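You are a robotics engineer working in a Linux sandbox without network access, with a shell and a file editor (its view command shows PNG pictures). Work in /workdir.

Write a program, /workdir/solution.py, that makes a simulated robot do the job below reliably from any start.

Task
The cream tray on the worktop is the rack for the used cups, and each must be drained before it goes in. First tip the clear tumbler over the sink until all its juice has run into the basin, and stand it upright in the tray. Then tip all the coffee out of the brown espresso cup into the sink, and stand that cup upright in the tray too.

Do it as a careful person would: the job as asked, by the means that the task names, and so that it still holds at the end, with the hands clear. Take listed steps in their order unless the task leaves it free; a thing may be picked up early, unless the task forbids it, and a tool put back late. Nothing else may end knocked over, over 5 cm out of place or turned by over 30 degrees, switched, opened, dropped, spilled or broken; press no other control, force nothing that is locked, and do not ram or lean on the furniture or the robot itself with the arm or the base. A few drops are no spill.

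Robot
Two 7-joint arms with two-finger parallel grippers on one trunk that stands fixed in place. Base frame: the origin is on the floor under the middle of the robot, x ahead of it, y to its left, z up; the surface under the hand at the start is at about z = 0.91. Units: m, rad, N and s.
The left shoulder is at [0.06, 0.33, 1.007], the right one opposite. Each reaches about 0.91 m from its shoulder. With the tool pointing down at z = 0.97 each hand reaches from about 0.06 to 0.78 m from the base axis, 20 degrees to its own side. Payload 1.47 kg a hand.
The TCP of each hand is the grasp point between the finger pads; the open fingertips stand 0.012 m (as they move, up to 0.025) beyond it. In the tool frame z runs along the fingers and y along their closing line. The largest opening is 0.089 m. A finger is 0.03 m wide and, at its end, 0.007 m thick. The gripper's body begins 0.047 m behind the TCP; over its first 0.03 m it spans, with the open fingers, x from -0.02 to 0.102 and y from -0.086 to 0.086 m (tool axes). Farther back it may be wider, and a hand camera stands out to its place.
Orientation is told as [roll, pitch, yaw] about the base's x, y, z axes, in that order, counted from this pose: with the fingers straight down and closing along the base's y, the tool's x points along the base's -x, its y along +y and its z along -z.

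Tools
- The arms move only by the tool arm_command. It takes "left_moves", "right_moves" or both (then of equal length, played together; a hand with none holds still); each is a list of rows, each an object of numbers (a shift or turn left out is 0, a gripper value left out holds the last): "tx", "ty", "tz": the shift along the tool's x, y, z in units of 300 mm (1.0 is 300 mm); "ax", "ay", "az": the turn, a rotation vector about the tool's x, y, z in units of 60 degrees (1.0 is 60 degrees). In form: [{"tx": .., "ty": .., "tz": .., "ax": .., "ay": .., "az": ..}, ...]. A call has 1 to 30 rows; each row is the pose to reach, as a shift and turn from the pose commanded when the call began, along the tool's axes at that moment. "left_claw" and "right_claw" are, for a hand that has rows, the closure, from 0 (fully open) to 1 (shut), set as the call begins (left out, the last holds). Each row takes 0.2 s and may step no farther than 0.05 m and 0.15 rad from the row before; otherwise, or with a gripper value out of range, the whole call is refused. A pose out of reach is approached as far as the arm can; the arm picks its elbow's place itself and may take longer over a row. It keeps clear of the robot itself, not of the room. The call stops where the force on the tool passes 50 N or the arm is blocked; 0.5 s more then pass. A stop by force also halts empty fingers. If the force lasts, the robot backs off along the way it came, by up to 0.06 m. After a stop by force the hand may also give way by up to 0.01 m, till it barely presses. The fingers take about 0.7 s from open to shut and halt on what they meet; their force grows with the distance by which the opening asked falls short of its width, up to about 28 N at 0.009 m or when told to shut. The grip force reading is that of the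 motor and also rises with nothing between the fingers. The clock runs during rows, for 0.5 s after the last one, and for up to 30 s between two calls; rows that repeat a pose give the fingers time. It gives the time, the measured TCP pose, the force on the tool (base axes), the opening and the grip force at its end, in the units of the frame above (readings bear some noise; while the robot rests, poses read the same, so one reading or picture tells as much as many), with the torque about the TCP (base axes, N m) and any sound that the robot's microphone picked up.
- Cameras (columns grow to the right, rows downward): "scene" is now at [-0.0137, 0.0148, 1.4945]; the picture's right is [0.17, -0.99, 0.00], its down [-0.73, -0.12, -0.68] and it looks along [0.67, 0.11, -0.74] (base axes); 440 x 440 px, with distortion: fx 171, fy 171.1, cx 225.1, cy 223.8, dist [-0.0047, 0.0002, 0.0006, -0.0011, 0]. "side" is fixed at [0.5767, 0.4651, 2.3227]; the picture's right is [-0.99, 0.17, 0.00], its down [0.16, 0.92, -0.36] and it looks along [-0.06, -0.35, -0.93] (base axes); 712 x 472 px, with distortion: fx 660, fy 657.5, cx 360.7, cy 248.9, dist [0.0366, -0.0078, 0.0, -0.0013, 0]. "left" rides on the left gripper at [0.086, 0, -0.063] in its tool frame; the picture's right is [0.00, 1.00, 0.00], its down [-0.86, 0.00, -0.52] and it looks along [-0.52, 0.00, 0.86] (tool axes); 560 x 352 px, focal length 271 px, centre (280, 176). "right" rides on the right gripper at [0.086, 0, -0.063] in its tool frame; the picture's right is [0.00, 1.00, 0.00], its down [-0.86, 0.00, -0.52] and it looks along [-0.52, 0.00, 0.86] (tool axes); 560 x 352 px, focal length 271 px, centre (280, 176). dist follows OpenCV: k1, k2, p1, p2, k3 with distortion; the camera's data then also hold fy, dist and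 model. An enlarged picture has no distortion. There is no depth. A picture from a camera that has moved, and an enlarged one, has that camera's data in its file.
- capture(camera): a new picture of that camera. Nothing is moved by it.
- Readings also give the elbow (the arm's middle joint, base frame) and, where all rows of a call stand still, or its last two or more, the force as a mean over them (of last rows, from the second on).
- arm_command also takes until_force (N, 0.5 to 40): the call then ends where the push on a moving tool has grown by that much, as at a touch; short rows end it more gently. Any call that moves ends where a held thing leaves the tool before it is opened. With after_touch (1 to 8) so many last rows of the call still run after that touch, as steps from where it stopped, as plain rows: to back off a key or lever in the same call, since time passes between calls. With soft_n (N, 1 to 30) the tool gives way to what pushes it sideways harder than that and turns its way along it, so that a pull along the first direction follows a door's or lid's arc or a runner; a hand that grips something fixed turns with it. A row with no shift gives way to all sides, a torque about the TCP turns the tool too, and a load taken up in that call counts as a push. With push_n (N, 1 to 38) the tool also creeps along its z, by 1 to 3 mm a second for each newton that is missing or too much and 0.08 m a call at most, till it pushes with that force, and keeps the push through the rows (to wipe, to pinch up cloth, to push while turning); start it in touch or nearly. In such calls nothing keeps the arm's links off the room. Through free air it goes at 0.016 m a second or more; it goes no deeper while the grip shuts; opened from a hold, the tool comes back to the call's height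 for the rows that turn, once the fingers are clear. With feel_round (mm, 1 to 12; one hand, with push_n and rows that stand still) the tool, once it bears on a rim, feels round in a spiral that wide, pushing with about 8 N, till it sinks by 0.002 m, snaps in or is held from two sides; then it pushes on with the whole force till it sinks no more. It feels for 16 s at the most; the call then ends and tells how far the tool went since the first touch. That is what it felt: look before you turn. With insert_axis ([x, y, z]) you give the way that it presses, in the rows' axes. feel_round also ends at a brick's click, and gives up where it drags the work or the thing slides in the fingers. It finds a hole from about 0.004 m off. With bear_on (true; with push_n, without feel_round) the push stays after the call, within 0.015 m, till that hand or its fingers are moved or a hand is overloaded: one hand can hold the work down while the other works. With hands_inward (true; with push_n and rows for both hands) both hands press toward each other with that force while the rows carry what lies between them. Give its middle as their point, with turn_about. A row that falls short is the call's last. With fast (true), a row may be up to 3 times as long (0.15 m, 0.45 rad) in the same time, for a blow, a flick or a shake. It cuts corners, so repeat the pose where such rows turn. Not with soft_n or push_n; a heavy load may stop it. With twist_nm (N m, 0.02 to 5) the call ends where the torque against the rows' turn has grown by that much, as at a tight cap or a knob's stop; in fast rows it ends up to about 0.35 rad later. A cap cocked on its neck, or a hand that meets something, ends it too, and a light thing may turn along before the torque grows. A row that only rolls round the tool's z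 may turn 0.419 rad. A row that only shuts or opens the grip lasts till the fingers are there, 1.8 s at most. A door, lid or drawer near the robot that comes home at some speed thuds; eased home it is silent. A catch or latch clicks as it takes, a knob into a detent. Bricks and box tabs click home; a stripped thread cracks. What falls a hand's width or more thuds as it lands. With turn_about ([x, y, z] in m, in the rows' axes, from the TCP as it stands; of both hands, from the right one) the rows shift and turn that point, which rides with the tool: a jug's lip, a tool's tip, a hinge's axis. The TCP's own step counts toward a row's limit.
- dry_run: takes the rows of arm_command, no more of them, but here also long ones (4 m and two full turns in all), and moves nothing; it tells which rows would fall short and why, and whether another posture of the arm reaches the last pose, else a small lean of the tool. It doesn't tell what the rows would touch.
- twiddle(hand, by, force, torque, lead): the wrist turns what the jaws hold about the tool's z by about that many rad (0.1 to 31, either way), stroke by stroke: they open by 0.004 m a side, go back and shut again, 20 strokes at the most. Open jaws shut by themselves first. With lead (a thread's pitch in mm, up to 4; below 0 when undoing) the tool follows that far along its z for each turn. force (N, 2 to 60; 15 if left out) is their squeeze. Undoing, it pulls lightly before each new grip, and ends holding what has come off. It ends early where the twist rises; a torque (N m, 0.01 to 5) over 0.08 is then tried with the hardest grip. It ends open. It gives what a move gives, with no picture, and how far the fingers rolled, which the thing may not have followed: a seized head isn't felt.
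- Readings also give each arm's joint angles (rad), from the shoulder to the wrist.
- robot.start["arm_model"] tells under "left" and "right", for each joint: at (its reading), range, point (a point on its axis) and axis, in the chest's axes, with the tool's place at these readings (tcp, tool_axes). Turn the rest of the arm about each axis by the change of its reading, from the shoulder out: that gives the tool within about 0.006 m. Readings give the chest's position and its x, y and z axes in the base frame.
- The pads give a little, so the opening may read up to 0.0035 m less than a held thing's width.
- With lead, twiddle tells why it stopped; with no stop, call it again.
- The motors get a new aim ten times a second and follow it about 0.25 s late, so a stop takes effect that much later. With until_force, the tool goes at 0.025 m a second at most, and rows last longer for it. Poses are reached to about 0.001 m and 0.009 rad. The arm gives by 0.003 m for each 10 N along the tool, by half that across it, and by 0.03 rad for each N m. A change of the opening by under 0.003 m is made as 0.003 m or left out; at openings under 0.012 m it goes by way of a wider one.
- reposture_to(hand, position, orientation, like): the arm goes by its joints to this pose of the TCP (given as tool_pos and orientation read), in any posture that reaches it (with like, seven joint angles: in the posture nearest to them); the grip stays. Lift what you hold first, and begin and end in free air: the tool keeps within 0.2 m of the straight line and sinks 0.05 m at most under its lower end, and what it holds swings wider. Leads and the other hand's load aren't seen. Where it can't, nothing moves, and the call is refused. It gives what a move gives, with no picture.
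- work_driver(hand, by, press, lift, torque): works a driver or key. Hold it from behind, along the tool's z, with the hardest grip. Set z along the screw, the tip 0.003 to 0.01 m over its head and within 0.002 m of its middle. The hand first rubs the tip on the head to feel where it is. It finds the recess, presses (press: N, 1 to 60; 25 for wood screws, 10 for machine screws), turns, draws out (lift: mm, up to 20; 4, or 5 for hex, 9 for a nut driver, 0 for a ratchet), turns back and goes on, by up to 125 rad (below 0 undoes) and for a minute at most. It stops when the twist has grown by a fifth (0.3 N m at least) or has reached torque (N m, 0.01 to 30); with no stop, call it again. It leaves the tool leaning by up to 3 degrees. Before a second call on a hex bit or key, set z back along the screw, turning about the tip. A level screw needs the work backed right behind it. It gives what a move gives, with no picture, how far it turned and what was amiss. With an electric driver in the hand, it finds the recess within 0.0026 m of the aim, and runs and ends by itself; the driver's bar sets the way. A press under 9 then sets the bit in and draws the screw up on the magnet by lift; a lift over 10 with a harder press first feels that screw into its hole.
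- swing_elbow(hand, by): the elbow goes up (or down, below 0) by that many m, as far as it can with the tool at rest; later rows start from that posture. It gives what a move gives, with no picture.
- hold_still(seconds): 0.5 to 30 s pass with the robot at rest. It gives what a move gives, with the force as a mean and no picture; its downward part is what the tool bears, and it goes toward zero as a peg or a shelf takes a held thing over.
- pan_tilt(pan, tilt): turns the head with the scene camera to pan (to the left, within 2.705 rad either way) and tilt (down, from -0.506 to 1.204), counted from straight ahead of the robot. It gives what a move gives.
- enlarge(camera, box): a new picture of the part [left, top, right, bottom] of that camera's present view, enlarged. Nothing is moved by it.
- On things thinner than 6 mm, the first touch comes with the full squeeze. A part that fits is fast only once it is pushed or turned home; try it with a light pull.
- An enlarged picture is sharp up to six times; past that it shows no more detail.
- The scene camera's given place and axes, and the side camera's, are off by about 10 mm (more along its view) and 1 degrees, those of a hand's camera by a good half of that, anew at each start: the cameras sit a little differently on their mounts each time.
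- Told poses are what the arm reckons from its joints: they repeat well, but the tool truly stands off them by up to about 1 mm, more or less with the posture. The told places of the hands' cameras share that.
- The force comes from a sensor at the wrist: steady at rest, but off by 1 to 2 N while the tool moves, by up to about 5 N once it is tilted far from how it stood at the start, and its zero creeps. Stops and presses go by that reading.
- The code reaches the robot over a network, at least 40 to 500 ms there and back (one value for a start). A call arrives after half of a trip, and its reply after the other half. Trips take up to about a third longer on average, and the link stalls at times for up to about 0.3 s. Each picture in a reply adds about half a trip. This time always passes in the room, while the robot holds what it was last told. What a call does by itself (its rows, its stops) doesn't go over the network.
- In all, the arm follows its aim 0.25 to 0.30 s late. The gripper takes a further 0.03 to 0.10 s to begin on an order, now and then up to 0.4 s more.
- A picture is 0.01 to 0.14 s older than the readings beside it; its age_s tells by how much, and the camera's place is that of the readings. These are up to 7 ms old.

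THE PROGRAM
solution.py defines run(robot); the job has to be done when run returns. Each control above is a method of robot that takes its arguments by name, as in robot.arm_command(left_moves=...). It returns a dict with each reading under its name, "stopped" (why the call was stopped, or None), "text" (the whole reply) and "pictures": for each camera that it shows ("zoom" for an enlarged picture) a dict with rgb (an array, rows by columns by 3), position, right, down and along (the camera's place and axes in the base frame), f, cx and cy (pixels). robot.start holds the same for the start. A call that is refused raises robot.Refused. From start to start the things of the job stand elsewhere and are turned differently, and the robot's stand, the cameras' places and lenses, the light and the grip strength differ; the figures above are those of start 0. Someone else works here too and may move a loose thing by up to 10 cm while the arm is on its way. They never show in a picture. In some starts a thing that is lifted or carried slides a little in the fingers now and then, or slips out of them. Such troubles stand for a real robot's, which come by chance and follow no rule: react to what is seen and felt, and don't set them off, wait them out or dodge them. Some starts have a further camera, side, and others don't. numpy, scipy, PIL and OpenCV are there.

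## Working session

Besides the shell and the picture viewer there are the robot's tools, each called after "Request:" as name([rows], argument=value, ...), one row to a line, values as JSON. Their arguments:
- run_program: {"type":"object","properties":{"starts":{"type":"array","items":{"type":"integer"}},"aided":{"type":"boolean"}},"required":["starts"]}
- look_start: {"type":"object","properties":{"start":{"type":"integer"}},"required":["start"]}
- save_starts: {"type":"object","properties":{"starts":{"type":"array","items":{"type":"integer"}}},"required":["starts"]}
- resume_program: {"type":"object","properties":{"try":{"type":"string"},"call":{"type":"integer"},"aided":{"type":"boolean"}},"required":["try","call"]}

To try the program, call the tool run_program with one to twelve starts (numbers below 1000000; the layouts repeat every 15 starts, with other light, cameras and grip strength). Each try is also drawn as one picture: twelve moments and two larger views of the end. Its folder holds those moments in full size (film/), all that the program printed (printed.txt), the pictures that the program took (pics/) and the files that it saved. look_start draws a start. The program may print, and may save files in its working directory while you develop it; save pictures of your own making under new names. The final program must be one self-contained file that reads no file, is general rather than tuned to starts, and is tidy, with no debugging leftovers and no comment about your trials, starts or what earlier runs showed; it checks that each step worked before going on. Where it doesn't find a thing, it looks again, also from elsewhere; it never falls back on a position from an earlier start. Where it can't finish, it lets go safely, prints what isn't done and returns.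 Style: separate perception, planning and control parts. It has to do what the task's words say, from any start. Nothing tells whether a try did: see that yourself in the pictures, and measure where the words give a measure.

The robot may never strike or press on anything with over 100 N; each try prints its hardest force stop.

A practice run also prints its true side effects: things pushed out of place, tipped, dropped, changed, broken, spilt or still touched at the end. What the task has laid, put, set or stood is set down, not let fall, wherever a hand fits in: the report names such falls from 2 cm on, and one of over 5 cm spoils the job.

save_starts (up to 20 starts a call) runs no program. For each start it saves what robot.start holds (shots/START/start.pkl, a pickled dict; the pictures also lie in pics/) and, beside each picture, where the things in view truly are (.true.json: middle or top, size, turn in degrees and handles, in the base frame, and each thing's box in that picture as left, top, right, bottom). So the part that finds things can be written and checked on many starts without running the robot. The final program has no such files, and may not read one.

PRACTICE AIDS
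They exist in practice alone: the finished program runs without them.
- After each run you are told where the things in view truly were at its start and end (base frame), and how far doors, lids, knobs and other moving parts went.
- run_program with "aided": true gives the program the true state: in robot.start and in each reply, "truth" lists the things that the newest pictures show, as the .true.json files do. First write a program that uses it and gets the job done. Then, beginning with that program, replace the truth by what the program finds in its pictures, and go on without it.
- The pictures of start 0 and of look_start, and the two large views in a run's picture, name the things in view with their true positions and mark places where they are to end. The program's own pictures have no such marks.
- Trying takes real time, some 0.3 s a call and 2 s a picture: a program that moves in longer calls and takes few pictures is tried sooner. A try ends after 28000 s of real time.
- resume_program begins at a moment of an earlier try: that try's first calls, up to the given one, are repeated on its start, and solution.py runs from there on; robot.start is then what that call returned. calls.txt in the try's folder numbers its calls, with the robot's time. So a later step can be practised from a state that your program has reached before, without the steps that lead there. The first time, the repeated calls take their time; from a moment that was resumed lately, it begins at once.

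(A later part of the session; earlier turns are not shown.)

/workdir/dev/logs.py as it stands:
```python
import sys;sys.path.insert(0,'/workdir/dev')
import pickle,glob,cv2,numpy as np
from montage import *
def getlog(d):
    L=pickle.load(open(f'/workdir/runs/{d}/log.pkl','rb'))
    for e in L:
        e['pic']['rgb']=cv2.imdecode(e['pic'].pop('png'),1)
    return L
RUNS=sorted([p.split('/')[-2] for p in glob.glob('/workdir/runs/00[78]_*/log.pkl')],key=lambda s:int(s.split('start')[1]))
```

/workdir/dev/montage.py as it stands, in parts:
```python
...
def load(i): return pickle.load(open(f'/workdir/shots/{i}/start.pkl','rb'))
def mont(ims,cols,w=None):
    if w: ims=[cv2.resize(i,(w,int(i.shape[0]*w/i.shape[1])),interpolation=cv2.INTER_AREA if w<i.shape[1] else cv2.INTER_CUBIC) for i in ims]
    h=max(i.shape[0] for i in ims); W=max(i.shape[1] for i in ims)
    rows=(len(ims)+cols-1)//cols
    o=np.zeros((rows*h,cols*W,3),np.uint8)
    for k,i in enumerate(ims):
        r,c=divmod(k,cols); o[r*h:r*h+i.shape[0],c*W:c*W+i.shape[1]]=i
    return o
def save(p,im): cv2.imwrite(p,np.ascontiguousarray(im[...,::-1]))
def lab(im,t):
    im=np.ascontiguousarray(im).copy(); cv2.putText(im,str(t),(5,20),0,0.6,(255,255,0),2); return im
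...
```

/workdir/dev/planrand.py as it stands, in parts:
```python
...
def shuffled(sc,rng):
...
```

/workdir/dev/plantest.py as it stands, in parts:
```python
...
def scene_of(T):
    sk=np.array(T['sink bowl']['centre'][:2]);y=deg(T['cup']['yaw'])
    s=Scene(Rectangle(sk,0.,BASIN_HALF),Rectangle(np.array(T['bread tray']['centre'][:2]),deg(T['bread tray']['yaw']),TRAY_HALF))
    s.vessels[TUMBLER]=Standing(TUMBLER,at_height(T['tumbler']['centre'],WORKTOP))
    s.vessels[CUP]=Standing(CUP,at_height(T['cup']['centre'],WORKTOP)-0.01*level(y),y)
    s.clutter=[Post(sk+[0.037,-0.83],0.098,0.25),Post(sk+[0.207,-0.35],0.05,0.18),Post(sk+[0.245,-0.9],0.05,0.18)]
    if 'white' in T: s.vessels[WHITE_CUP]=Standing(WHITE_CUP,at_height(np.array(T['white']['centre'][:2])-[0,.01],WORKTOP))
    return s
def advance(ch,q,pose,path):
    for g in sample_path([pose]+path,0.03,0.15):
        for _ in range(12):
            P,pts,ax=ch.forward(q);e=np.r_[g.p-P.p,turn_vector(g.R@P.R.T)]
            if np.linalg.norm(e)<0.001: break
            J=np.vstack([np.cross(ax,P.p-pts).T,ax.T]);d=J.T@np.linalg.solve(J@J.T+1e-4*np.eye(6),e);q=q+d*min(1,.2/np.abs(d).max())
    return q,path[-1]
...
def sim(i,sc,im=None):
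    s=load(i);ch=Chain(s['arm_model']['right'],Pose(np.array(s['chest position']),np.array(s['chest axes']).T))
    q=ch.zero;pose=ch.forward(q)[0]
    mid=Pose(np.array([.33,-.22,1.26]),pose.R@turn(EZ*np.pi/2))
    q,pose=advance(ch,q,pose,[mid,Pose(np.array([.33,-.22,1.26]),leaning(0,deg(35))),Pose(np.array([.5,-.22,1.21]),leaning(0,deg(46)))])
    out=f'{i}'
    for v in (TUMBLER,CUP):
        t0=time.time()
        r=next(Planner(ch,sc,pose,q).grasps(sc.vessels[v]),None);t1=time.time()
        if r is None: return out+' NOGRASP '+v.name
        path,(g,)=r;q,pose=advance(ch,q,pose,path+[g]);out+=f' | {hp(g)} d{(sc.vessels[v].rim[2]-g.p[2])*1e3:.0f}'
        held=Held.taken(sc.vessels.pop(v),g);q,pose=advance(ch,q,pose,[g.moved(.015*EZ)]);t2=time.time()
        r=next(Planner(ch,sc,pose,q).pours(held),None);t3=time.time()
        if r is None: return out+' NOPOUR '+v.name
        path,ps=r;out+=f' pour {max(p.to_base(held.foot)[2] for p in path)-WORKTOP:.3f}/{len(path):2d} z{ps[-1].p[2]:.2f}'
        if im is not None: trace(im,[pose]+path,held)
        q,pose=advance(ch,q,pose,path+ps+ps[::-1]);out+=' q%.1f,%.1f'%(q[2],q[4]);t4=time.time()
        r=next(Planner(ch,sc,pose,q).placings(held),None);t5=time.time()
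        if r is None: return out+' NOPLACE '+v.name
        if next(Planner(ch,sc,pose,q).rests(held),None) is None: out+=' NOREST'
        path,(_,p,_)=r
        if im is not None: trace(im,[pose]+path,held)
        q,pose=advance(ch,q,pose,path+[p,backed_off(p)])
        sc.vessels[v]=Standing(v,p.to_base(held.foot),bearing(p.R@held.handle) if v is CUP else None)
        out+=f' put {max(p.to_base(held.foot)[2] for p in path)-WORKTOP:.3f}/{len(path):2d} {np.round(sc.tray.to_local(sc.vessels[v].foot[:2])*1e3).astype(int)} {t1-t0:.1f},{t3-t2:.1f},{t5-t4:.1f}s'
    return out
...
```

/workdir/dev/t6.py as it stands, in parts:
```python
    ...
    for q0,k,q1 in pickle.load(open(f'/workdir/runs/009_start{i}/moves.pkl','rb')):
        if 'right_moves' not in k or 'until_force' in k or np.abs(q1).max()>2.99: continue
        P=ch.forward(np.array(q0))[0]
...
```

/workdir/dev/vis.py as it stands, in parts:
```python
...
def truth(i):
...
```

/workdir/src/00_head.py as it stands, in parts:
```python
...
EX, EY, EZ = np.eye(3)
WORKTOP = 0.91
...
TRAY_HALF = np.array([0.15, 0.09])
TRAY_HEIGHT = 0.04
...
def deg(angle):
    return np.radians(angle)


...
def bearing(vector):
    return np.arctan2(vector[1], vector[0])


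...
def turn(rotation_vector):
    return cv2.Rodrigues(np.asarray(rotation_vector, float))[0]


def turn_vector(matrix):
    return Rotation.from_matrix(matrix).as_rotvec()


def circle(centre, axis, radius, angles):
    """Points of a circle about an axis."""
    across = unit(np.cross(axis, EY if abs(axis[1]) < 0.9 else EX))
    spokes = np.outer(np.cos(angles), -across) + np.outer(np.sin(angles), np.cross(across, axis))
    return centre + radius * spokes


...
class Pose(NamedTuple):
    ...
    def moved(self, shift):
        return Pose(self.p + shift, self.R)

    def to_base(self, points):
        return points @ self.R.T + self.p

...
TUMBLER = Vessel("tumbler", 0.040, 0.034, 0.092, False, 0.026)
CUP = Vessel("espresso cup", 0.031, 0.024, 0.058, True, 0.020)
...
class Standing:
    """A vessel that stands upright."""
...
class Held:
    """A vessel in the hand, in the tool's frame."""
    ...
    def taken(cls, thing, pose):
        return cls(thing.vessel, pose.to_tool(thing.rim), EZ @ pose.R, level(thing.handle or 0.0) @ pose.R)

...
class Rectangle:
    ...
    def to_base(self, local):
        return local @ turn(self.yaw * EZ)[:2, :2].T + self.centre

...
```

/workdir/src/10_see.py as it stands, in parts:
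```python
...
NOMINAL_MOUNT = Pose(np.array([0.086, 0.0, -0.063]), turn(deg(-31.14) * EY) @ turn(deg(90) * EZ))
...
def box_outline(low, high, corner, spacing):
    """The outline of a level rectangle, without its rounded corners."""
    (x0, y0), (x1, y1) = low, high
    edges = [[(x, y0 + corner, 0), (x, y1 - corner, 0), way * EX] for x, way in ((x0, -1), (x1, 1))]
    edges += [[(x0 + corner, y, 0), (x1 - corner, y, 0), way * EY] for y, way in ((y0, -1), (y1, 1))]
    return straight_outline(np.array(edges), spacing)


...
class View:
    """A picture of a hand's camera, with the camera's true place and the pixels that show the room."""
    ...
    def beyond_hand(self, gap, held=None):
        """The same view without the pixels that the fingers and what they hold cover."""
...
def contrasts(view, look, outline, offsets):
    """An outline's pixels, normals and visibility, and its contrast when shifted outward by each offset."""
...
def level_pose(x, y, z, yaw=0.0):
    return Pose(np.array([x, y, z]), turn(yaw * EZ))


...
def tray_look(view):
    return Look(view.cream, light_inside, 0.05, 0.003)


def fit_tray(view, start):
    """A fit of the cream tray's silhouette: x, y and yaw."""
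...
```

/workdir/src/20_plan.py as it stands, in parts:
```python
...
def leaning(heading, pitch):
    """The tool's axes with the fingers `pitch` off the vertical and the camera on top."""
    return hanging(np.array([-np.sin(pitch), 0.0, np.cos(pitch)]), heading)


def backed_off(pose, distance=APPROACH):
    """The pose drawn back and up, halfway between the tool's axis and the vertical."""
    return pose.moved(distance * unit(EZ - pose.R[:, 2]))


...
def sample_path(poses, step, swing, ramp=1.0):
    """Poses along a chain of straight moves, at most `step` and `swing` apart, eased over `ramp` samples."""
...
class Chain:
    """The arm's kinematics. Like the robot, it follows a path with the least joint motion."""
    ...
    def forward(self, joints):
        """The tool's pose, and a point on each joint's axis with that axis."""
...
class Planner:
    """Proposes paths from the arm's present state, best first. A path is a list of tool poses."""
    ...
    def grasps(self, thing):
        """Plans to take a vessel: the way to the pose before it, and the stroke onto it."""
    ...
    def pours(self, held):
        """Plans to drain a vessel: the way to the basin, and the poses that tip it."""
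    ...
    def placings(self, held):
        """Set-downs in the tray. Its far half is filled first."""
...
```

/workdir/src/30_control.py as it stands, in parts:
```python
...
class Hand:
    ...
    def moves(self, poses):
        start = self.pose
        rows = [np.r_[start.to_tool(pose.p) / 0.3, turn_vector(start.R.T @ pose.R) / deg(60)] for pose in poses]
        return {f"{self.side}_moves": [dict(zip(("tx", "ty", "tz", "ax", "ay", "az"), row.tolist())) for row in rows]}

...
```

View /workdir/view/sheet.png

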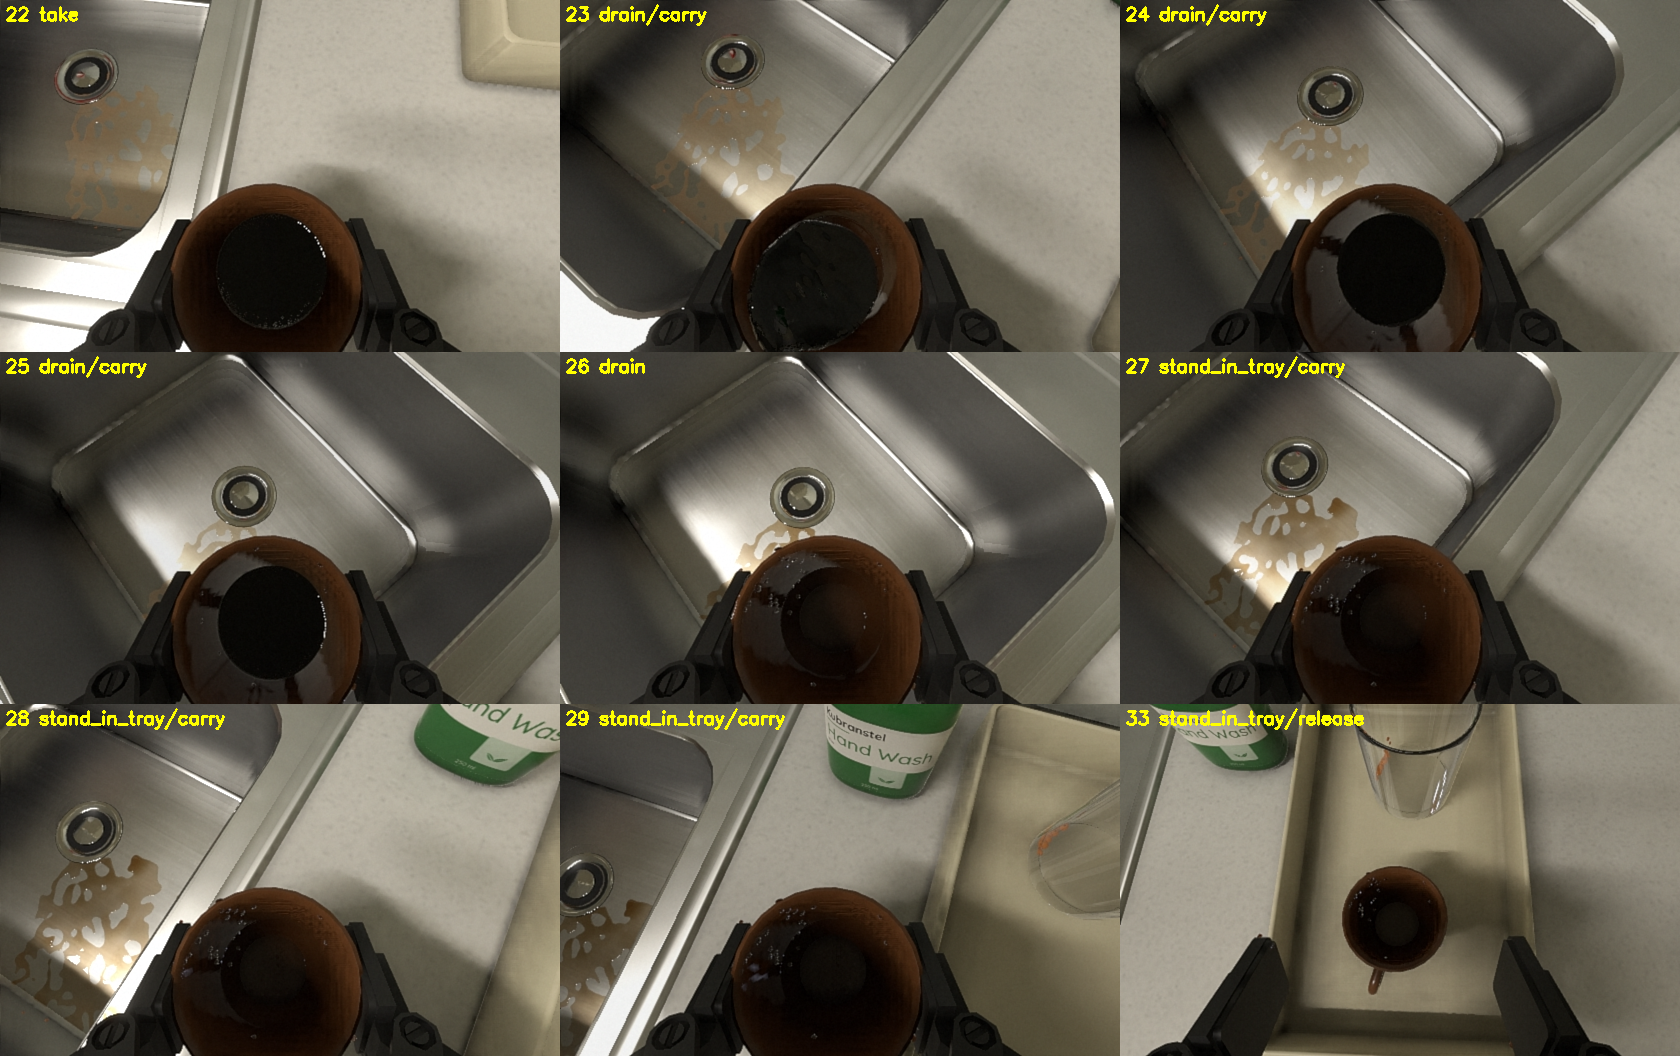

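```bash
cd /workdir/dev && cat > t8.py <<'E'
from plantest import *
import pickle,sys
def rows_to_poses(P,rows):
    return [Pose(P.to_base(np.array([r['tx'],r['ty'],r['tz']])*0.3),P.R@turn(np.array([r['ax'],r['ay'],r['az']])*deg(60))) for r in rows]
d=sys.argv[1];i=int(d.split('start')[1])
s=load(i);ch=Chain(s['arm_model']['right'],Pose(np.array(s['chest position']),np.array(s['chest axes']).T))
M=pickle.load(open(f'/workdir/runs/{d}/moves.pkl','rb'))
lines=[l for l in open(f'/workdir/runs/{d}/log.txt') if ' F [' in l]
t0=0
for k,((q0,kw,q1),l) in enumerate(zip(M,lines)):
    t=float(l.split()[0]);dt=t-t0;t0=t
    if 'right_moves' not in kw: continue
    q=np.array(q0);P=ch.forward(q)[0];Q=[q]
    ps=rows_to_poses(P,kw['right_moves']);prev=P
    for g in ps:
        q,_=advance(ch,q,prev,[g]);Q.append(q);prev=g
    Q=np.array(Q);dq=np.abs(np.diff(Q,axis=0))
    print(k,l.split()[1][-22:].ljust(22),'rows %2d'%len(ps),'extra %.1f'%(dt-0.2*len(ps)),'max dq',np.round(dq.max(0),2),'err %.2f'%np.abs(Q[-1]-q1).max(),l[l.index('F ['):l.index(' g ')])
    if len(sys.argv)>2 and k in eval(sys.argv[2]): print(np.round(Q,2),np.round(q1,2))
E
python t8.py 010_start0 "[26,27]"
```

```text
1 [0.3292,               rows  3 extra 1.9 max dq [0.   0.03 0.01 0.07 0.   0.04 0.02] err 0.00 F [0.1, 0.2, -0.3]
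2 [0.3296,               rows 13 extra 0.7 max dq [0.07 0.01 0.04 0.   0.02 0.01 0.26] err 0.01 F [0.0, 0.1, -0.4]
3 regroup                rows  8 extra 0.8 max dq [0.   0.08 0.02 0.09 0.03 0.1  0.02] err 0.01 F [0.3, -0.2, -0.4]
4 survey                 rows  1 extra 0.7 max dq [0. 0. 0. 0. 0. 0. 0.] err 0.01 F [0.1, -0.2, -0.4]
5 survey                 rows  7 extra 2.0 max dq [0.02 0.07 0.02 0.04 0.03 0.13 0.01] err 0.02 F [0.2, -0.1, -0.7]
6 take/approach          rows  8 extra 2.0 max dq [0.03 0.11 0.03 0.13 0.01 0.02 0.03] err 0.01 F [0.1, -0.2, -0.7]
7 take                   rows 19 extra 1.6 max dq [0.02 0.02 0.04 0.01 0.01 0.03 0.05] err 0.01 F [0.3, -0.4, -0.5]
8 take/grip              rows  4 extra 1.3 max dq [0. 0. 0. 0. 0. 0. 0.] err 0.01 F [0.1, -0.6, -0.5]
9 take                   rows  4 extra 0.7 max dq [0.01 0.01 0.01 0.01 0.   0.02 0.01] err 0.00 F [0.0, -0.3, -4.2]
10 drain/carry            rows  8 extra 2.1 max dq [0.01 0.07 0.01 0.03 0.01 0.05 0.  ] err 0.01 F [0.2, -0.2, -3.8]
11 drain/carry            rows  8 extra 1.7 max dq [0.01 0.06 0.01 0.04 0.01 0.03 0.02] err 0.02 F [0.3, -0.3, -4.0]
12 drain/carry            rows  8 extra 1.3 max dq [0.05 0.05 0.03 0.04 0.07 0.01 0.07] err 0.03 F [0.9, -0.9, -3.5]
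13 drain/carry            rows  8 extra 1.4 max dq [0.01 0.04 0.03 0.04 0.09 0.01 0.1 ] err 0.01 F [0.3, -0.3, -4.0]
14 drain/carry            rows  7 extra 1.3 max dq [0.   0.04 0.02 0.05 0.   0.03 0.02] err 0.04 F [0.5, -0.5, -4.2]
15 drain/tip              rows 30 extra 1.6 max dq [0.09 0.01 0.11 0.03 0.04 0.1  0.07] err 0.01 F [1.0, -0.6, -3.5]
16 drain/tip              rows  6 extra 0.8 max dq [0.08 0.02 0.09 0.02 0.05 0.1  0.07] err 0.01 F [0.3, -0.6, -4.0]
17 drain/tip/wait         rows  6 extra 0.7 max dq [0. 0. 0. 0. 0. 0. 0.] err 0.01 F [0.1, -0.9, -3.9]
18 drain/tip              rows 25 extra 0.9 max dq [0.15 0.02 0.18 0.05 0.09 0.15 0.12] err 0.01 F [0.5, -0.4, -3.6]
19 stand_in_tray/carry    rows  8 extra 2.4 max dq [0.02 0.03 0.01 0.04 0.02 0.03 0.01] err 0.01 F [0.4, -0.2, -3.5]
20 stand_in_tray/carry    rows  8 extra 1.6 max dq [0.03 0.02 0.02 0.02 0.03 0.   0.02] err 0.01 F [0.1, -0.4, -3.6]
21 stand_in_tray/carry    rows  8 extra 1.7 max dq [0.02 0.03 0.01 0.01 0.01 0.03 0.  ] err 0.02 F [0.3, -0.2, -3.4]
22 stand_in_tray/carry    rows  8 extra 1.7 max dq [0.01 0.02 0.01 0.02 0.02 0.   0.01] err 0.05 F [0.3, -0.3, -3.3]
23 stand_in_tray/carry    rows  8 extra 1.7 max dq [0.02 0.04 0.03 0.03 0.05 0.03 0.05] err 0.03 F [0.4, -0.5, -3.2]
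24 stand_in_tray/carry    rows  8 extra 1.6 max dq [0.04 0.04 0.05 0.06 0.05 0.04 0.06] err 0.04 F [0.2, -0.5, -3.2]
25 stand_in_tray/lower    rows 20 extra 0.9 max dq [0.   0.01 0.   0.01 0.   0.01 0.  ] err 0.03 F [0.2, -0.5, -2.4]
26 d_in_tray/release/grip rows  4 extra 1.9 max dq [0. 0. 0. 0. 0. 0. 0.] err 0.00 F [0.2, -0.5, -0.9]
[[ 0.26  0.39 -0.08  1.87  0.14  0.1  -0.1 ]
 [ 0.26  0.39 -0.08  1.87  0.14  0.1  -0.1 ]
 [ 0.26  0.39 -0.08  1.87  0.14  0.1  -0.1 ]
 [ 0.26  0.39 -0.08  1.87  0.14  0.1  -0.1 ]
 [ 0.26  0.39 -0.08  1.87  0.14  0.1  -0.1 ]] [ 0.26  0.39 -0.09  1.87  0.14  0.1  -0.1 ]
27 stand_in_tray/release  rows  6 extra 0.7 max dq [0.01 0.05 0.01 0.01 0.02 0.04 0.01] err 0.01 F [0.1, -0.3, -0.4]
[[ 0.26  0.39 -0.09  1.87  0.14  0.1  -0.1 ]
 [ 0.27  0.37 -0.09  1.87  0.13  0.11 -0.1 ]
 [ 0.28  0.34 -0.1   1.88  0.13  0.13 -0.09]
 [ 0.29  0.3  -0.12  1.9   0.11  0.17 -0.08]
 [ 0.3   0.25 -0.13  1.9   0.1   0.2  -0.07]
 [ 0.31  0.22 -0.14  1.91  0.09  0.23 -0.06]
 [ 0.31  0.21 -0.14  1.91  0.08  0.24 -0.05]] [ 0.31  0.21 -0.14  1.91  0.08  0.24 -0.05]
28 take/approach          rows 13 extra 1.5 max dq [0.07 0.08 0.07 0.1  0.2  0.06 0.22] err 0.03 F [0.1, -0.7, -0.5]
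29 take                   rows 19 extra 1.6 max dq [0.01 0.02 0.01 0.01 0.03 0.01 0.02] err 0.02 F [0.2, -0.6, -0.4]
30 take/grip              rows  4 extra 1.5 max dq [0. 0. 0. 0. 0. 0. 0.] err 0.00 F [0.0, -0.6, -0.4]
31 take                   rows  4 extra 0.8 max dq [0.01 0.01 0.01 0.   0.03 0.01 0.03] err 0.00 F [0.1, -0.4, -1.8]
32 drain/carry            rows  9 extra 1.7 max dq [0.09 0.04 0.06 0.02 0.33 0.08 0.36] err 0.09 F [2.3, -3.0, 0.6]
33 drain/carry            rows  8 extra 1.4 max dq [0.1  0.05 0.06 0.09 0.56 0.05 0.54] err 0.05 F [0.3, -0.6, -1.7]
34 drain/carry            rows  8 extra 1.6 max dq [0.07 0.03 0.06 0.03 0.06 0.02 0.09] err 0.02 F [0.2, -0.7, -1.8]
35 drain/tip              rows 30 extra 1.3 max dq [0.04 0.01 0.04 0.03 0.05 0.09 0.07] err 0.02 F [0.0, -0.7, -1.8]
36 drain/tip              rows  6 extra 0.8 max dq [0.02 0.02 0.02 0.02 0.02 0.09 0.04] err 0.02 F [0.1, -1.2, -1.8]
37 drain/tip/wait         rows  6 extra 0.7 max dq [0. 0. 0. 0. 0. 0. 0.] err 0.00 F [0.1, -1.2, -1.8]
38 drain/tip              rows 25 extra 0.8 max dq [0.05 0.02 0.06 0.04 0.06 0.13 0.11] err 0.03 F [0.5, -0.7, -1.6]
39 stand_in_tray/carry    rows  8 extra 1.7 max dq [0.02 0.03 0.04 0.04 0.02 0.03 0.03] err 0.02 F [0.6, -0.4, -1.3]
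40 stand_in_tray/carry    rows  8 extra 1.4 max dq [0.03 0.02 0.05 0.03 0.02 0.01 0.04] err 0.04 F [0.3, -0.5, -1.5]
41 stand_in_tray/carry    rows  8 extra 1.2 max dq [0.05 0.02 0.08 0.02 0.03 0.03 0.04] err 0.05 F [0.2, -0.4, -1.7]
42 stand_in_tray/carry    rows  8 extra 1.7 max dq [0.09 0.02 0.11 0.03 0.07 0.02 0.07] err 0.02 F [0.2, 0.0, -1.3]
43 stand_in_tray/carry    rows  7 extra 1.1 max dq [0.16 0.01 0.18 0.02 0.02 0.03 0.02] err 0.01 F [0.2, 0.1, -1.1]
44 stand_in_tray/lower    rows 20 extra 0.5 max dq [0.05 0.   0.05 0.01 0.01 0.02 0.01] err 0.11 F [-0.2, -0.4, 0.0]
45 d_in_tray/release/grip rows  4 extra 1.8 max dq [0. 0. 0. 0. 0. 0. 0.] err 0.00 F [0.1, -0.2, -0.2]
46 stand_in_tray/release  rows  6 extra 0.7 max dq [0.3  0.03 0.3  0.01 0.07 0.05 0.06] err 0.02 F [0.1, -0.2, -0.5]
47 give_up/regroup        rows  8 extra 2.0 max dq [0.07 0.04 0.09 0.1  0.04 0.09 0.04] err 0.00 F [0.7, -0.4, -0.4]
```

```bash
cd /workdir/dev && python t8.py 010_start0 "[32,33]" | sed -n '/^32 /,/^34 /p'; for s in 1 2 3 12 13; do echo start $s; python t8.py 010_start$s | awk '{m=0; for(i=1;i<=NF;i++){x=$i; gsub(/[\[\]]/,"",x); if(i>8 && i<17 && x+0>m && x ~ /^[0-9.]+$/) m=x+0}; if(m>0.17) print}' ; done; grep -n "108\.\|104\.8" ../runs/010_start0/calls.txt | cut -c1-300
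```

```text
32 drain/carry            rows  9 extra 1.7 max dq [0.09 0.04 0.06 0.02 0.33 0.08 0.36] err 0.09 F [2.3, -3.0, 0.6]
[[ 0.44 -0.28  0.42  2.52 -1.01  0.45  1.57]
 [ 0.43 -0.27  0.41  2.52 -1.02  0.42  1.55]
 [ 0.42 -0.25  0.39  2.51 -1.05  0.37  1.52]
 [ 0.4  -0.21  0.36  2.49 -1.09  0.29  1.46]
 [ 0.38 -0.18  0.32  2.47 -1.12  0.21  1.4 ]
 [ 0.37 -0.14  0.28  2.45 -1.13  0.13  1.31]
 [ 0.37 -0.09  0.24  2.43 -1.09  0.05  1.17]
 [ 0.4  -0.05  0.18  2.43 -0.91 -0.02  0.91]
 [ 0.48 -0.03  0.11  2.44 -0.58 -0.06  0.55]
 [ 0.57 -0.02  0.06  2.45 -0.3  -0.08  0.28]] [ 0.52 -0.02  0.09  2.44 -0.39 -0.07  0.36]
33 drain/carry            rows  8 extra 1.4 max dq [0.1  0.05 0.06 0.09 0.56 0.05 0.54] err 0.05 F [0.3, -0.6, -1.7]
[[ 0.52 -0.02  0.09  2.44 -0.39 -0.07  0.36]
 [ 0.62 -0.01  0.06  2.45  0.01 -0.08 -0.01]
 [ 0.64  0.03  0.11  2.38  0.58 -0.05 -0.55]
 [ 0.59  0.08  0.18  2.29  0.82  0.   -0.83]
 [ 0.55  0.12  0.2   2.22  0.88  0.05 -0.95]
 [ 0.53  0.16  0.2   2.15  0.89  0.09 -1.  ]
 [ 0.53  0.21  0.2   2.1   0.86  0.11 -1.  ]
 [ 0.54  0.23  0.19  2.07  0.83  0.12 -0.98]
 [ 0.55  0.24  0.18  2.05  0.82  0.12 -0.96]] [ 0.6   0.24  0.14  2.05  0.87  0.12 -1.  ]
34 drain/carry            rows  8 extra 1.6 max dq [0.07 0.03 0.06 0.03 0.06 0.02 0.09] err 0.02 F [0.2, -0.7, -1.8]
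start 1
2 [0.3297,               rows 13 extra 0.9 max dq [0.07 0.01 0.04 0.   0.02 0.01 0.26] err 0.02 F [-0.3, 0.1, -0.1]
16 drain/tip              rows  6 extra 0.9 max dq [0.06 0.03 0.13 0.04 0.32 0.07 0.26] err 0.01 F [0.0, 0.0, -3.7]
18 drain/tip              rows 25 extra 1.7 max dq [0.1  0.05 0.23 0.07 0.53 0.12 0.38] err 0.03 F [-0.4, 0.0, -3.0]
26 stand_in_tray/release  rows  6 extra 0.8 max dq [0.18 0.09 0.21 0.03 0.35 0.04 0.27] err 0.03 F [-0.9, -0.1, -0.4]
27 take/approach          rows 14 extra 2.3 max dq [0.12 0.03 0.1  0.03 0.2  0.09 0.24] err 0.01 F [-0.2, -0.1, -0.1]
41 stand_in_tray/carry    rows  8 extra 1.7 max dq [0.21 0.04 0.23 0.06 0.14 0.02 0.14] err 0.05 F [-0.4, -0.2, -0.9]
42 stand_in_tray/carry    rows  8 extra 1.9 max dq [0.67 0.05 0.68 0.06 0.25 0.01 0.22] err 0.90 F [-0.5, -0.2, -0.9]
46 stand_in_tray/carry    rows  8 extra 1.6 max dq [0.25 0.07 0.21 0.03 0.37 0.06 0.31] err 0.06 F [-0.5, -0.2, -0.7]
49 stand_in_tray/release  rows  6 extra 1.1 max dq [0.85 0.09 0.89 0.04 0.26 0.08 0.21] err 1.28 F [-0.5, -0.1, -0.1]
start 2
2 [0.33,                 rows 13 extra 0.8 max dq [0.09 0.03 0.04 0.   0.04 0.02 0.26] err 0.01 F [0.3, -0.2, 0.1]
30 drain/carry            rows  8 extra 1.5 max dq [0.1  0.05 0.13 0.06 0.18 0.03 0.18] err 0.06 F [0.4, -0.3, -0.9]
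33 drain/tip              rows 30 extra 1.4 max dq [0.34 0.03 0.46 0.06 0.19 0.19 0.15] err 0.01 F [0.4, -0.4, -0.5]
36 drain/tip              rows 25 extra 0.9 max dq [0.57 0.05 0.77 0.09 0.28 0.32 0.24] err 0.08 F [0.1, -0.3, -0.3]
42 stand_in_tray/carry    rows  8 extra 1.5 max dq [0.05 0.04 0.04 0.03 0.39 0.04 0.33] err 0.09 F [0.2, -0.5, -0.7]
45 stand_in_tray/release  rows  6 extra 0.8 max dq [0.15 0.07 0.17 0.02 0.3  0.06 0.25] err 0.16 F [0.3, -0.6, 0.3]
start 3
2 [0.3297,               rows 13 extra 0.6 max dq [0.06 0.01 0.04 0.   0.02 0.   0.26] err 0.03 F [-0.1, 0.1, 0.2]
41 drain/tip              rows  6 extra 0.7 max dq [0.14 0.02 0.21 0.03 0.1  0.12 0.07] err 0.04 F [-1.1, -1.1, -2.2]
43 drain/tip              rows 25 extra 0.6 max dq [0.2  0.03 0.3  0.06 0.18 0.18 0.13] err 0.03 F [-0.1, -0.2, -2.2]
84 stand_in_tray/carry    rows  7 extra 1.0 max dq [0.2  0.05 0.18 0.04 0.09 0.04 0.1 ] err 0.02 F [0.0, -0.4, 0.0]
87 stand_in_tray/release  rows  6 extra 0.6 max dq [0.26 0.04 0.24 0.01 0.08 0.06 0.07] err 0.01 F [0.0, 0.1, 0.6]
start 12
2 [0.33,                 rows 13 extra 0.7 max dq [0.08 0.02 0.04 0.   0.03 0.01 0.26] err 0.01 F [0.0, -0.1, 0.2]
12 drain/carry            rows  8 extra 1.3 max dq [0.12 0.05 0.11 0.07 0.27 0.03 0.25] err 0.04 F [0.4, 0.4, -3.1]
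30 take/approach          rows 12 extra 1.4 max dq [0.2  0.08 0.15 0.09 0.09 0.11 0.18] err 0.01 F [0.6, 0.2, 0.4]
start 13
2 [0.3298,               rows 13 extra 0.9 max dq [0.07 0.01 0.04 0.   0.02 0.01 0.26] err 0.02 F [0.3, 0.4, -0.1]
46 drain/carry            rows  8 extra 2.4 max dq [0.1  0.07 0.16 0.04 0.46 0.02 0.47] err 0.17 F [-0.5, -0.5, -0.5]
53 drain/tip              rows 25 extra 0.9 max dq [0.12 0.03 0.21 0.07 0.12 0.16 0.11] err 0.06 F [-0.2, 0.5, -0.9]
60:60 104.8 s arm_command
63:63 108.3 s arm_command
64:64 108.6 s capture
```

```bash
cd /workdir/dev && cat > t9.py <<'E'
from planrand import *
import plantest,sys
def adv(ch,q,pose,path,step=0.016,swing=0.08):
    Q=[q]
    for g in sample_path([pose]+path,step,swing):
        for _ in range(12):
            P,pts,ax=ch.forward(q);e=np.r_[g.p-P.p,turn_vector(g.R@P.R.T)]
            if np.linalg.norm(e)<0.0005: break
            J=np.vstack([np.cross(ax,P.p-pts).T,ax.T]);d=J.T@np.linalg.solve(J@J.T+1e-4*np.eye(6),e);q=q+d*min(1,.2/np.abs(d).max())
        Q.append(q)
    return q,path[-1],np.abs(np.diff(Q,axis=0)).max()
def swung(ch,q,pose,dy):
    y0=ch.forward(q)[1][3][1]
    for _ in range(400):
        P,pts,ax=ch.forward(q);J=np.vstack([np.cross(ax,P.p-pts).T,ax.T]);n=np.linalg.svd(J)[2][-1]
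        dyy=dy-pts[3][1]
        if abs(dyy)<0.002: break
        s=np.sign((ch.forward(q+1e-3*n)[1][3][1]-pts[3][1])*dyy)
        q=adv(ch,q+0.01*s*n,pose,[pose])[0]
    return q
def sim2(i,sc,ey):
    s=load(0);ch=Chain(s['arm_model']['right'],Pose(np.array(s['chest position']),np.array(s['chest axes']).T))
    L0=Pose(np.array([.33,-.22,1.26]),leaning(0,deg(35)));L1=Pose(np.array([.5,-.22,1.21]),leaning(0,deg(46)))
    q0=adv(ch,np.array([0.415,-0.888,0.098,2.101,-0.199,1.384,0.475]),L0,[L0])[0];q0=swung(ch,q0,L0,ey)
    R=[]
    for v in (TUMBLER,CUP):
        q,pose,_=adv(ch,q0,L0,[L1],.04,.12)
        r=next(Planner(ch,sc,pose,q).grasps(sc.vessels[v]),None)
        if r is None: return 'G',R,q0
        path,(g,)=r;q,pose,_=adv(ch,q,pose,path+[g])
        held=Held.taken(sc.vessels.pop(v),g);q,pose,_=adv(ch,q,pose,[g.moved(.015*EZ)])
        r=next(Planner(ch,sc,pose,q).pours(held),None)
        if r is None: return 'P',R,q0
        path,ps=r;h=max(p.to_base(held.foot)[2] for p in path)-WORKTOP
        q,pose,a=adv(ch,q,pose,path);q,pose,b=adv(ch,q,pose,ps+ps[::-1],.02,.08)
        r=next(Planner(ch,sc,pose,q).placings(held),None)
        if r is None: return 'T',R,q0
        path,(_,p,_)=r;h=max(h,max(p.to_base(held.foot)[2] for p in path)-WORKTOP)
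        q,pose,c=adv(ch,q,pose,path+[p,backed_off(p)])
        sc.vessels[v]=Standing(v,p.to_base(held.foot),bearing(p.R@held.handle) if v is CUP else None)
        R.append((a,b,c,h))
    return '',R,q0
if __name__=='__main__':
  for ey in eval(sys.argv[1]):
    A=[];F=''
    for n in range(30):
        i=n%15;sc=scene_of(truth(i))
        if n>=15: sc=shuffled(sc,np.random.default_rng(n+100))[0]
        f,R,q0=sim2(i,sc,ey);A+=R;F+=f and f'{f}{n} '
    A=np.array(A)
    print(ey,np.round(q0,2),'fail',F,'\n   med',np.round(np.median(A,0),2),'p90',np.round(np.percentile(A,90,axis=0),2),'max',np.round(A.max(0),2),'high',(A[:,3]>0.06).sum(),flush=True)
E
(timeout 560 python t9.py "[-0.40,-0.48,-0.55]" > /tmp/a.txt 2>&1 & timeout 560 python t9.py "[-0.60,-0.30,-0.22]" > /tmp/b.txt 2>&1; wait); cat /tmp/a.txt /tmp/b.txt
```

```text
-0.4 [ 0.4  -0.89  0.1   2.1  -0.2   1.38  0.48] fail T17 T22  
   med [0.16 0.14 0.11 0.06] p90 [0.77 0.49 0.35 0.06] max [0.96 0.71 0.55 0.06] high 0
-0.48 [ 0.86 -0.88 -0.06  2.08 -0.48  1.49  0.74] fail T9 T24  
   med [0.19 0.18 0.09 0.06] p90 [0.42 0.53 0.29 0.06] max [0.76 0.65 0.83 0.06] high 0
-0.55 [ 1.7  -0.99 -0.27  2.01 -0.91  1.91  1.14] fail P0 P1 P2 P3 P5 P6 P7 P8 P9 P10 P11 P12 P13 P14 P15 P16 P17 P18 P19 P20 P21 P22 P23 P24 P25 P26 P27 P28 P29  
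   med [0.18 0.18 0.16 0.06] p90 [0.25 0.31 0.39 0.06] max [0.29 0.38 0.41 0.06] high 0
-0.6 [ 1.7  -0.99 -0.27  2.01 -0.91  1.91  1.14] fail P0 P1 P2 P3 P5 P6 P7 P8 P9 P10 P11 P12 P13 P14 P15 P16 P17 P18 P19 P20 P21 P22 P23 P24 P25 P26 P27 P28 P29  
   med [0.18 0.18 0.16 0.06] p90 [0.25 0.31 0.39 0.06] max [0.29 0.38 0.41 0.06] high 0
-0.3 [-0.07 -0.97  0.27  2.11  0.13  1.37  0.17] fail T13 T23  
   med [0.11 0.13 0.09 0.06] p90 [0.64 0.38 0.25 0.06] max [1.07 0.62 0.52 0.06] high 0
-0.22 [-0.41 -1.05  0.35  2.09  0.38  1.44 -0.06] fail T9 T12 T13 T27 T28  
   med [0.13 0.18 0.08 0.06] p90 [0.26 0.51 0.24 0.06] max [0.69 0.66 0.42 0.06] high 0
```

```bash
cd /workdir && ls dev && pgrep -af python | head; grep -n "deg(\[45, 38, 30\])\|deg(45) - pitch" src/20_plan.py
```

```text
aided.py
base.py
crops.py
exp1.py
exp2.py
exp3.py
grid1.py
links.py
logs.py
montage.py
mounts.pkl
mp.py
planrand.py
plantest.py
probe.py
replan.py
rimtest.py
see.py
sheet.py
t2.py
t3.py
t4.py
t5.py
t6.py
t7.py
t8.py
t9.py
vis.py
358:        for aside, pitch, higher in product(deg(np.arange(-100, 101, 5)), deg([45, 38, 30]), (0.0, 0.004, 0.008)):
361:            cost = (abs(aside) / deg(60)) ** 2 + (deg(45) - pitch) / deg(12) + higher / 0.008
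```

```bash
cd /workdir/dev && sed -i 's|^exec(open(./workdir/src/00_head.py.).read()+open(./workdir/src/10_see.py.).read()+open(./workdir/src/20_plan.py.).read())|import os\n_src=open("/workdir/src/00_head.py").read()+open("/workdir/src/10_see.py").read()+open("/workdir/src/20_plan.py").read()\nfor _a,_b in eval(os.environ.get("SUB","[]")):\n    assert _a in _src,_a\n    _src=_src.replace(_a,_b)\nexec(_src)|' plantest.py && head -9 plantest.py | cut -c1-150
run(){ SUB="[('deg([45, 38, 30])','deg([$1,$1-6])'),('(deg(45) - pitch)','(deg($1) - pitch)')]" timeout 270 python t9.py "$2" | sed "s/^/p$1 /"; }
( (run 36 "[-0.40,-0.30]"; run 24 "[-0.40,-0.30]") > /tmp/a.txt 2>&1 & (run 30 "[-0.40,-0.30]"; run 54 "[-0.40,-0.30]") > /tmp/b.txt 2>&1; wait); cat /tmp/a.txt /tmp/b.txt
```

```text
import sys;sys.path.insert(0,'/workdir/dev')
from vis import load,truth
import time
import os
_src=open("/workdir/src/00_head.py").read()+open("/workdir/src/10_see.py").read()+open("/workdir/src/20_plan.py").read()
for _a,_b in eval(os.environ.get("SUB","[]")):
    assert _a in _src,_a
    _src=_src.replace(_a,_b)
exec(_src)
p36 -0.4 [ 0.4  -0.89  0.1   2.1  -0.2   1.38  0.48] fail  
p36    med [0.08 0.22 0.07 0.06] p90 [0.15 0.63 0.13 0.06] max [0.21 0.76 0.23 0.07] high 1
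p36 -0.3 [-0.07 -0.97  0.27  2.11  0.13  1.37  0.17] fail T24 T28  
p36    med [0.1  0.28 0.07 0.06] p90 [0.16 0.59 0.11 0.06] max [0.3  0.77 0.36 0.08] high 2
p24 -0.4 [ 0.4  -0.89  0.1   2.1  -0.2   1.38  0.48] fail P1 P13 P16 P28  
p24    med [0.08 0.35 0.07 0.06] p90 [0.11 0.69 0.12 0.1 ] max [0.13 0.71 0.15 0.1 ] high 9
p30 -0.4 [ 0.4  -0.89  0.1   2.1  -0.2   1.38  0.48] fail T3 T11 T12 T13 T18 T26 T27  
p30    med [0.07 0.4  0.07 0.06] p90 [0.14 0.62 0.11 0.07] max [0.18 0.76 0.3  0.1 ] high 6
p54 -0.4 [ 0.4  -0.89  0.1   2.1  -0.2   1.38  0.48] fail  
p54    med [0.22 0.23 0.16 0.06] p90 [0.88 0.41 0.56 0.06] max [1.56 0.74 1.17 0.07] high 2
p54 -0.3 [-0.07 -0.97  0.27  2.11  0.13  1.37  0.17] fail  
p54    med [0.24 0.24 0.18 0.06] p90 [0.59 0.55 0.51 0.06] max [0.84 0.7  0.79 0.06] high 0
```

```bash
cd /workdir && grep -n "DOUBT" runs/010_*/log.txt | cut -c1-120; cat > dev/t10.py <<'E'
from plantest import *
from logs import *
def view_of(e):
    mount=NOMINAL_MOUNT if e['mount'] is None else Pose(*e['mount'])
    h=e['held'];held=None if h is None else Held(TUMBLER if h[0]=='tumbler' else CUP,*h[1:])
    return View(e['pic'],mount).beyond_hand(e['read']['right_finger_gap'],held),held
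if __name__=='__main__':
    d=sys.argv[1];L=getlog(d);ims=[]
    T=[e['truth']['bread tray'] for e in L if 'bread tray' in e['truth']][0]
    tr=(*T['centre'][:2],deg(T['yaw']))
    for i in eval(sys.argv[2]):
        v,_=view_of(L[i]);f=fit_tray(v,tr)
        top = box_outline(-TRAY_HALF, TRAY_HALF, 0.012, 0.01)
        placed = top.placed(level_pose(tr[0], tr[1], WORKTOP + TRAY_HEIGHT, tr[2]))
        ws = np.sum((v.camera.p - placed.points) * placed.outward, axis=1) > 0.02
        sil = top._replace(points=top.points - np.outer(ws, (TRAY_HEIGHT - 0.004) * EZ)).placed(level_pose(f.params[0],f.params[1],WORKTOP + TRAY_HEIGHT,f.params[2]))
        px_,_,seen,st=contrasts(v,tray_look(v),sil,np.array([-1.,0,1]))
        im=v.rgb.copy()
        for p,s,g in zip(px_,seen,st.max(1)):
            if s: cv2.circle(im,tuple(p.astype(int)),3,(0,255,0) if g>0.05 else (255,0,0),1)
        ims.append(lab(im,'%d seen %.2f sup %.2f'%(i,f.seen,f.support)))
    save('/workdir/view/sheet.png',mont(ims,3))
E
cd dev; python t10.py 010_start3 "[5,6,7,8,25,26,62,63,71]"
```

```text
runs/010_start0/log.txt:6:     #1 CHANGE DOUBT None [('esp', [0.405, -0.01]), ('tum', [0.382, -0.217]), ('whi', [0.338, 
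runs/010_start1/log.txt:6:     #1 CHANGE DOUBT None [('whi', [0.468, -0.444]), ('tum', [0.477, -0.219]), ('esp', [0.455,
runs/010_start12/log.txt:6:     #1 CHANGE DOUBT None [('whi', [0.503, -0.365]), ('esp', [0.586, 0.039]), ('tum', [0.364,
runs/010_start13/log.txt:6:     #1 CHANGE DOUBT None [('whi', [0.395, -0.37]), ('tum', [0.445, -0.253]), ('esp', [0.432,
runs/010_start2/log.txt:6:     #1 CHANGE DOUBT None [('esp', [0.383, -0.061]), ('tum', [0.401, -0.238]), ('whi', [0.355,
runs/010_start3/log.txt:6:     #1 CHANGE DOUBT None [('whi', [0.345, -0.368]), ('esp', [0.388, -0.017]), ('tum', [0.381,
runs/010_start3/log.txt:25:     #8  DOUBT [ 0.625 -0.099  0.622] []
runs/010_start3/log.txt:27:     #9  DOUBT [ 0.625 -0.099  0.622] []
runs/010_start3/log.txt:41:     #14  DOUBT [ 0.624 -0.1    0.622] []
runs/010_start3/log.txt:43:     #15  DOUBT [ 0.624 -0.1    0.622] []
runs/010_start3/log.txt:57:     #20  DOUBT [ 0.624 -0.1    0.623] []
runs/010_start3/log.txt:59:     #21  DOUBT [ 0.624 -0.1    0.623] []
runs/010_start3/log.txt:73:     #26  DOUBT [ 0.625 -0.1    0.624] []
runs/010_start3/log.txt:75:     #27  DOUBT [ 0.625 -0.1    0.624] []
runs/010_start3/log.txt:184:     #62  DOUBT [ 0.623 -0.106  0.656] [('tum', [0.666, -0.069])]
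runs/010_start3/log.txt:186:     #63  DOUBT [ 0.623 -0.106  0.656] [('tum', [0.666, -0.074])]
runs/010_start3/log.txt:206:     #70  DOUBT [ 0.622 -0.102  0.626] []
runs/010_start3/log.txt:209:     #71  DOUBT [ 0.622 -0.102  0.626] [('esp', [0.578, -0.134]), ('tum', [0.667, -0.071])]
```

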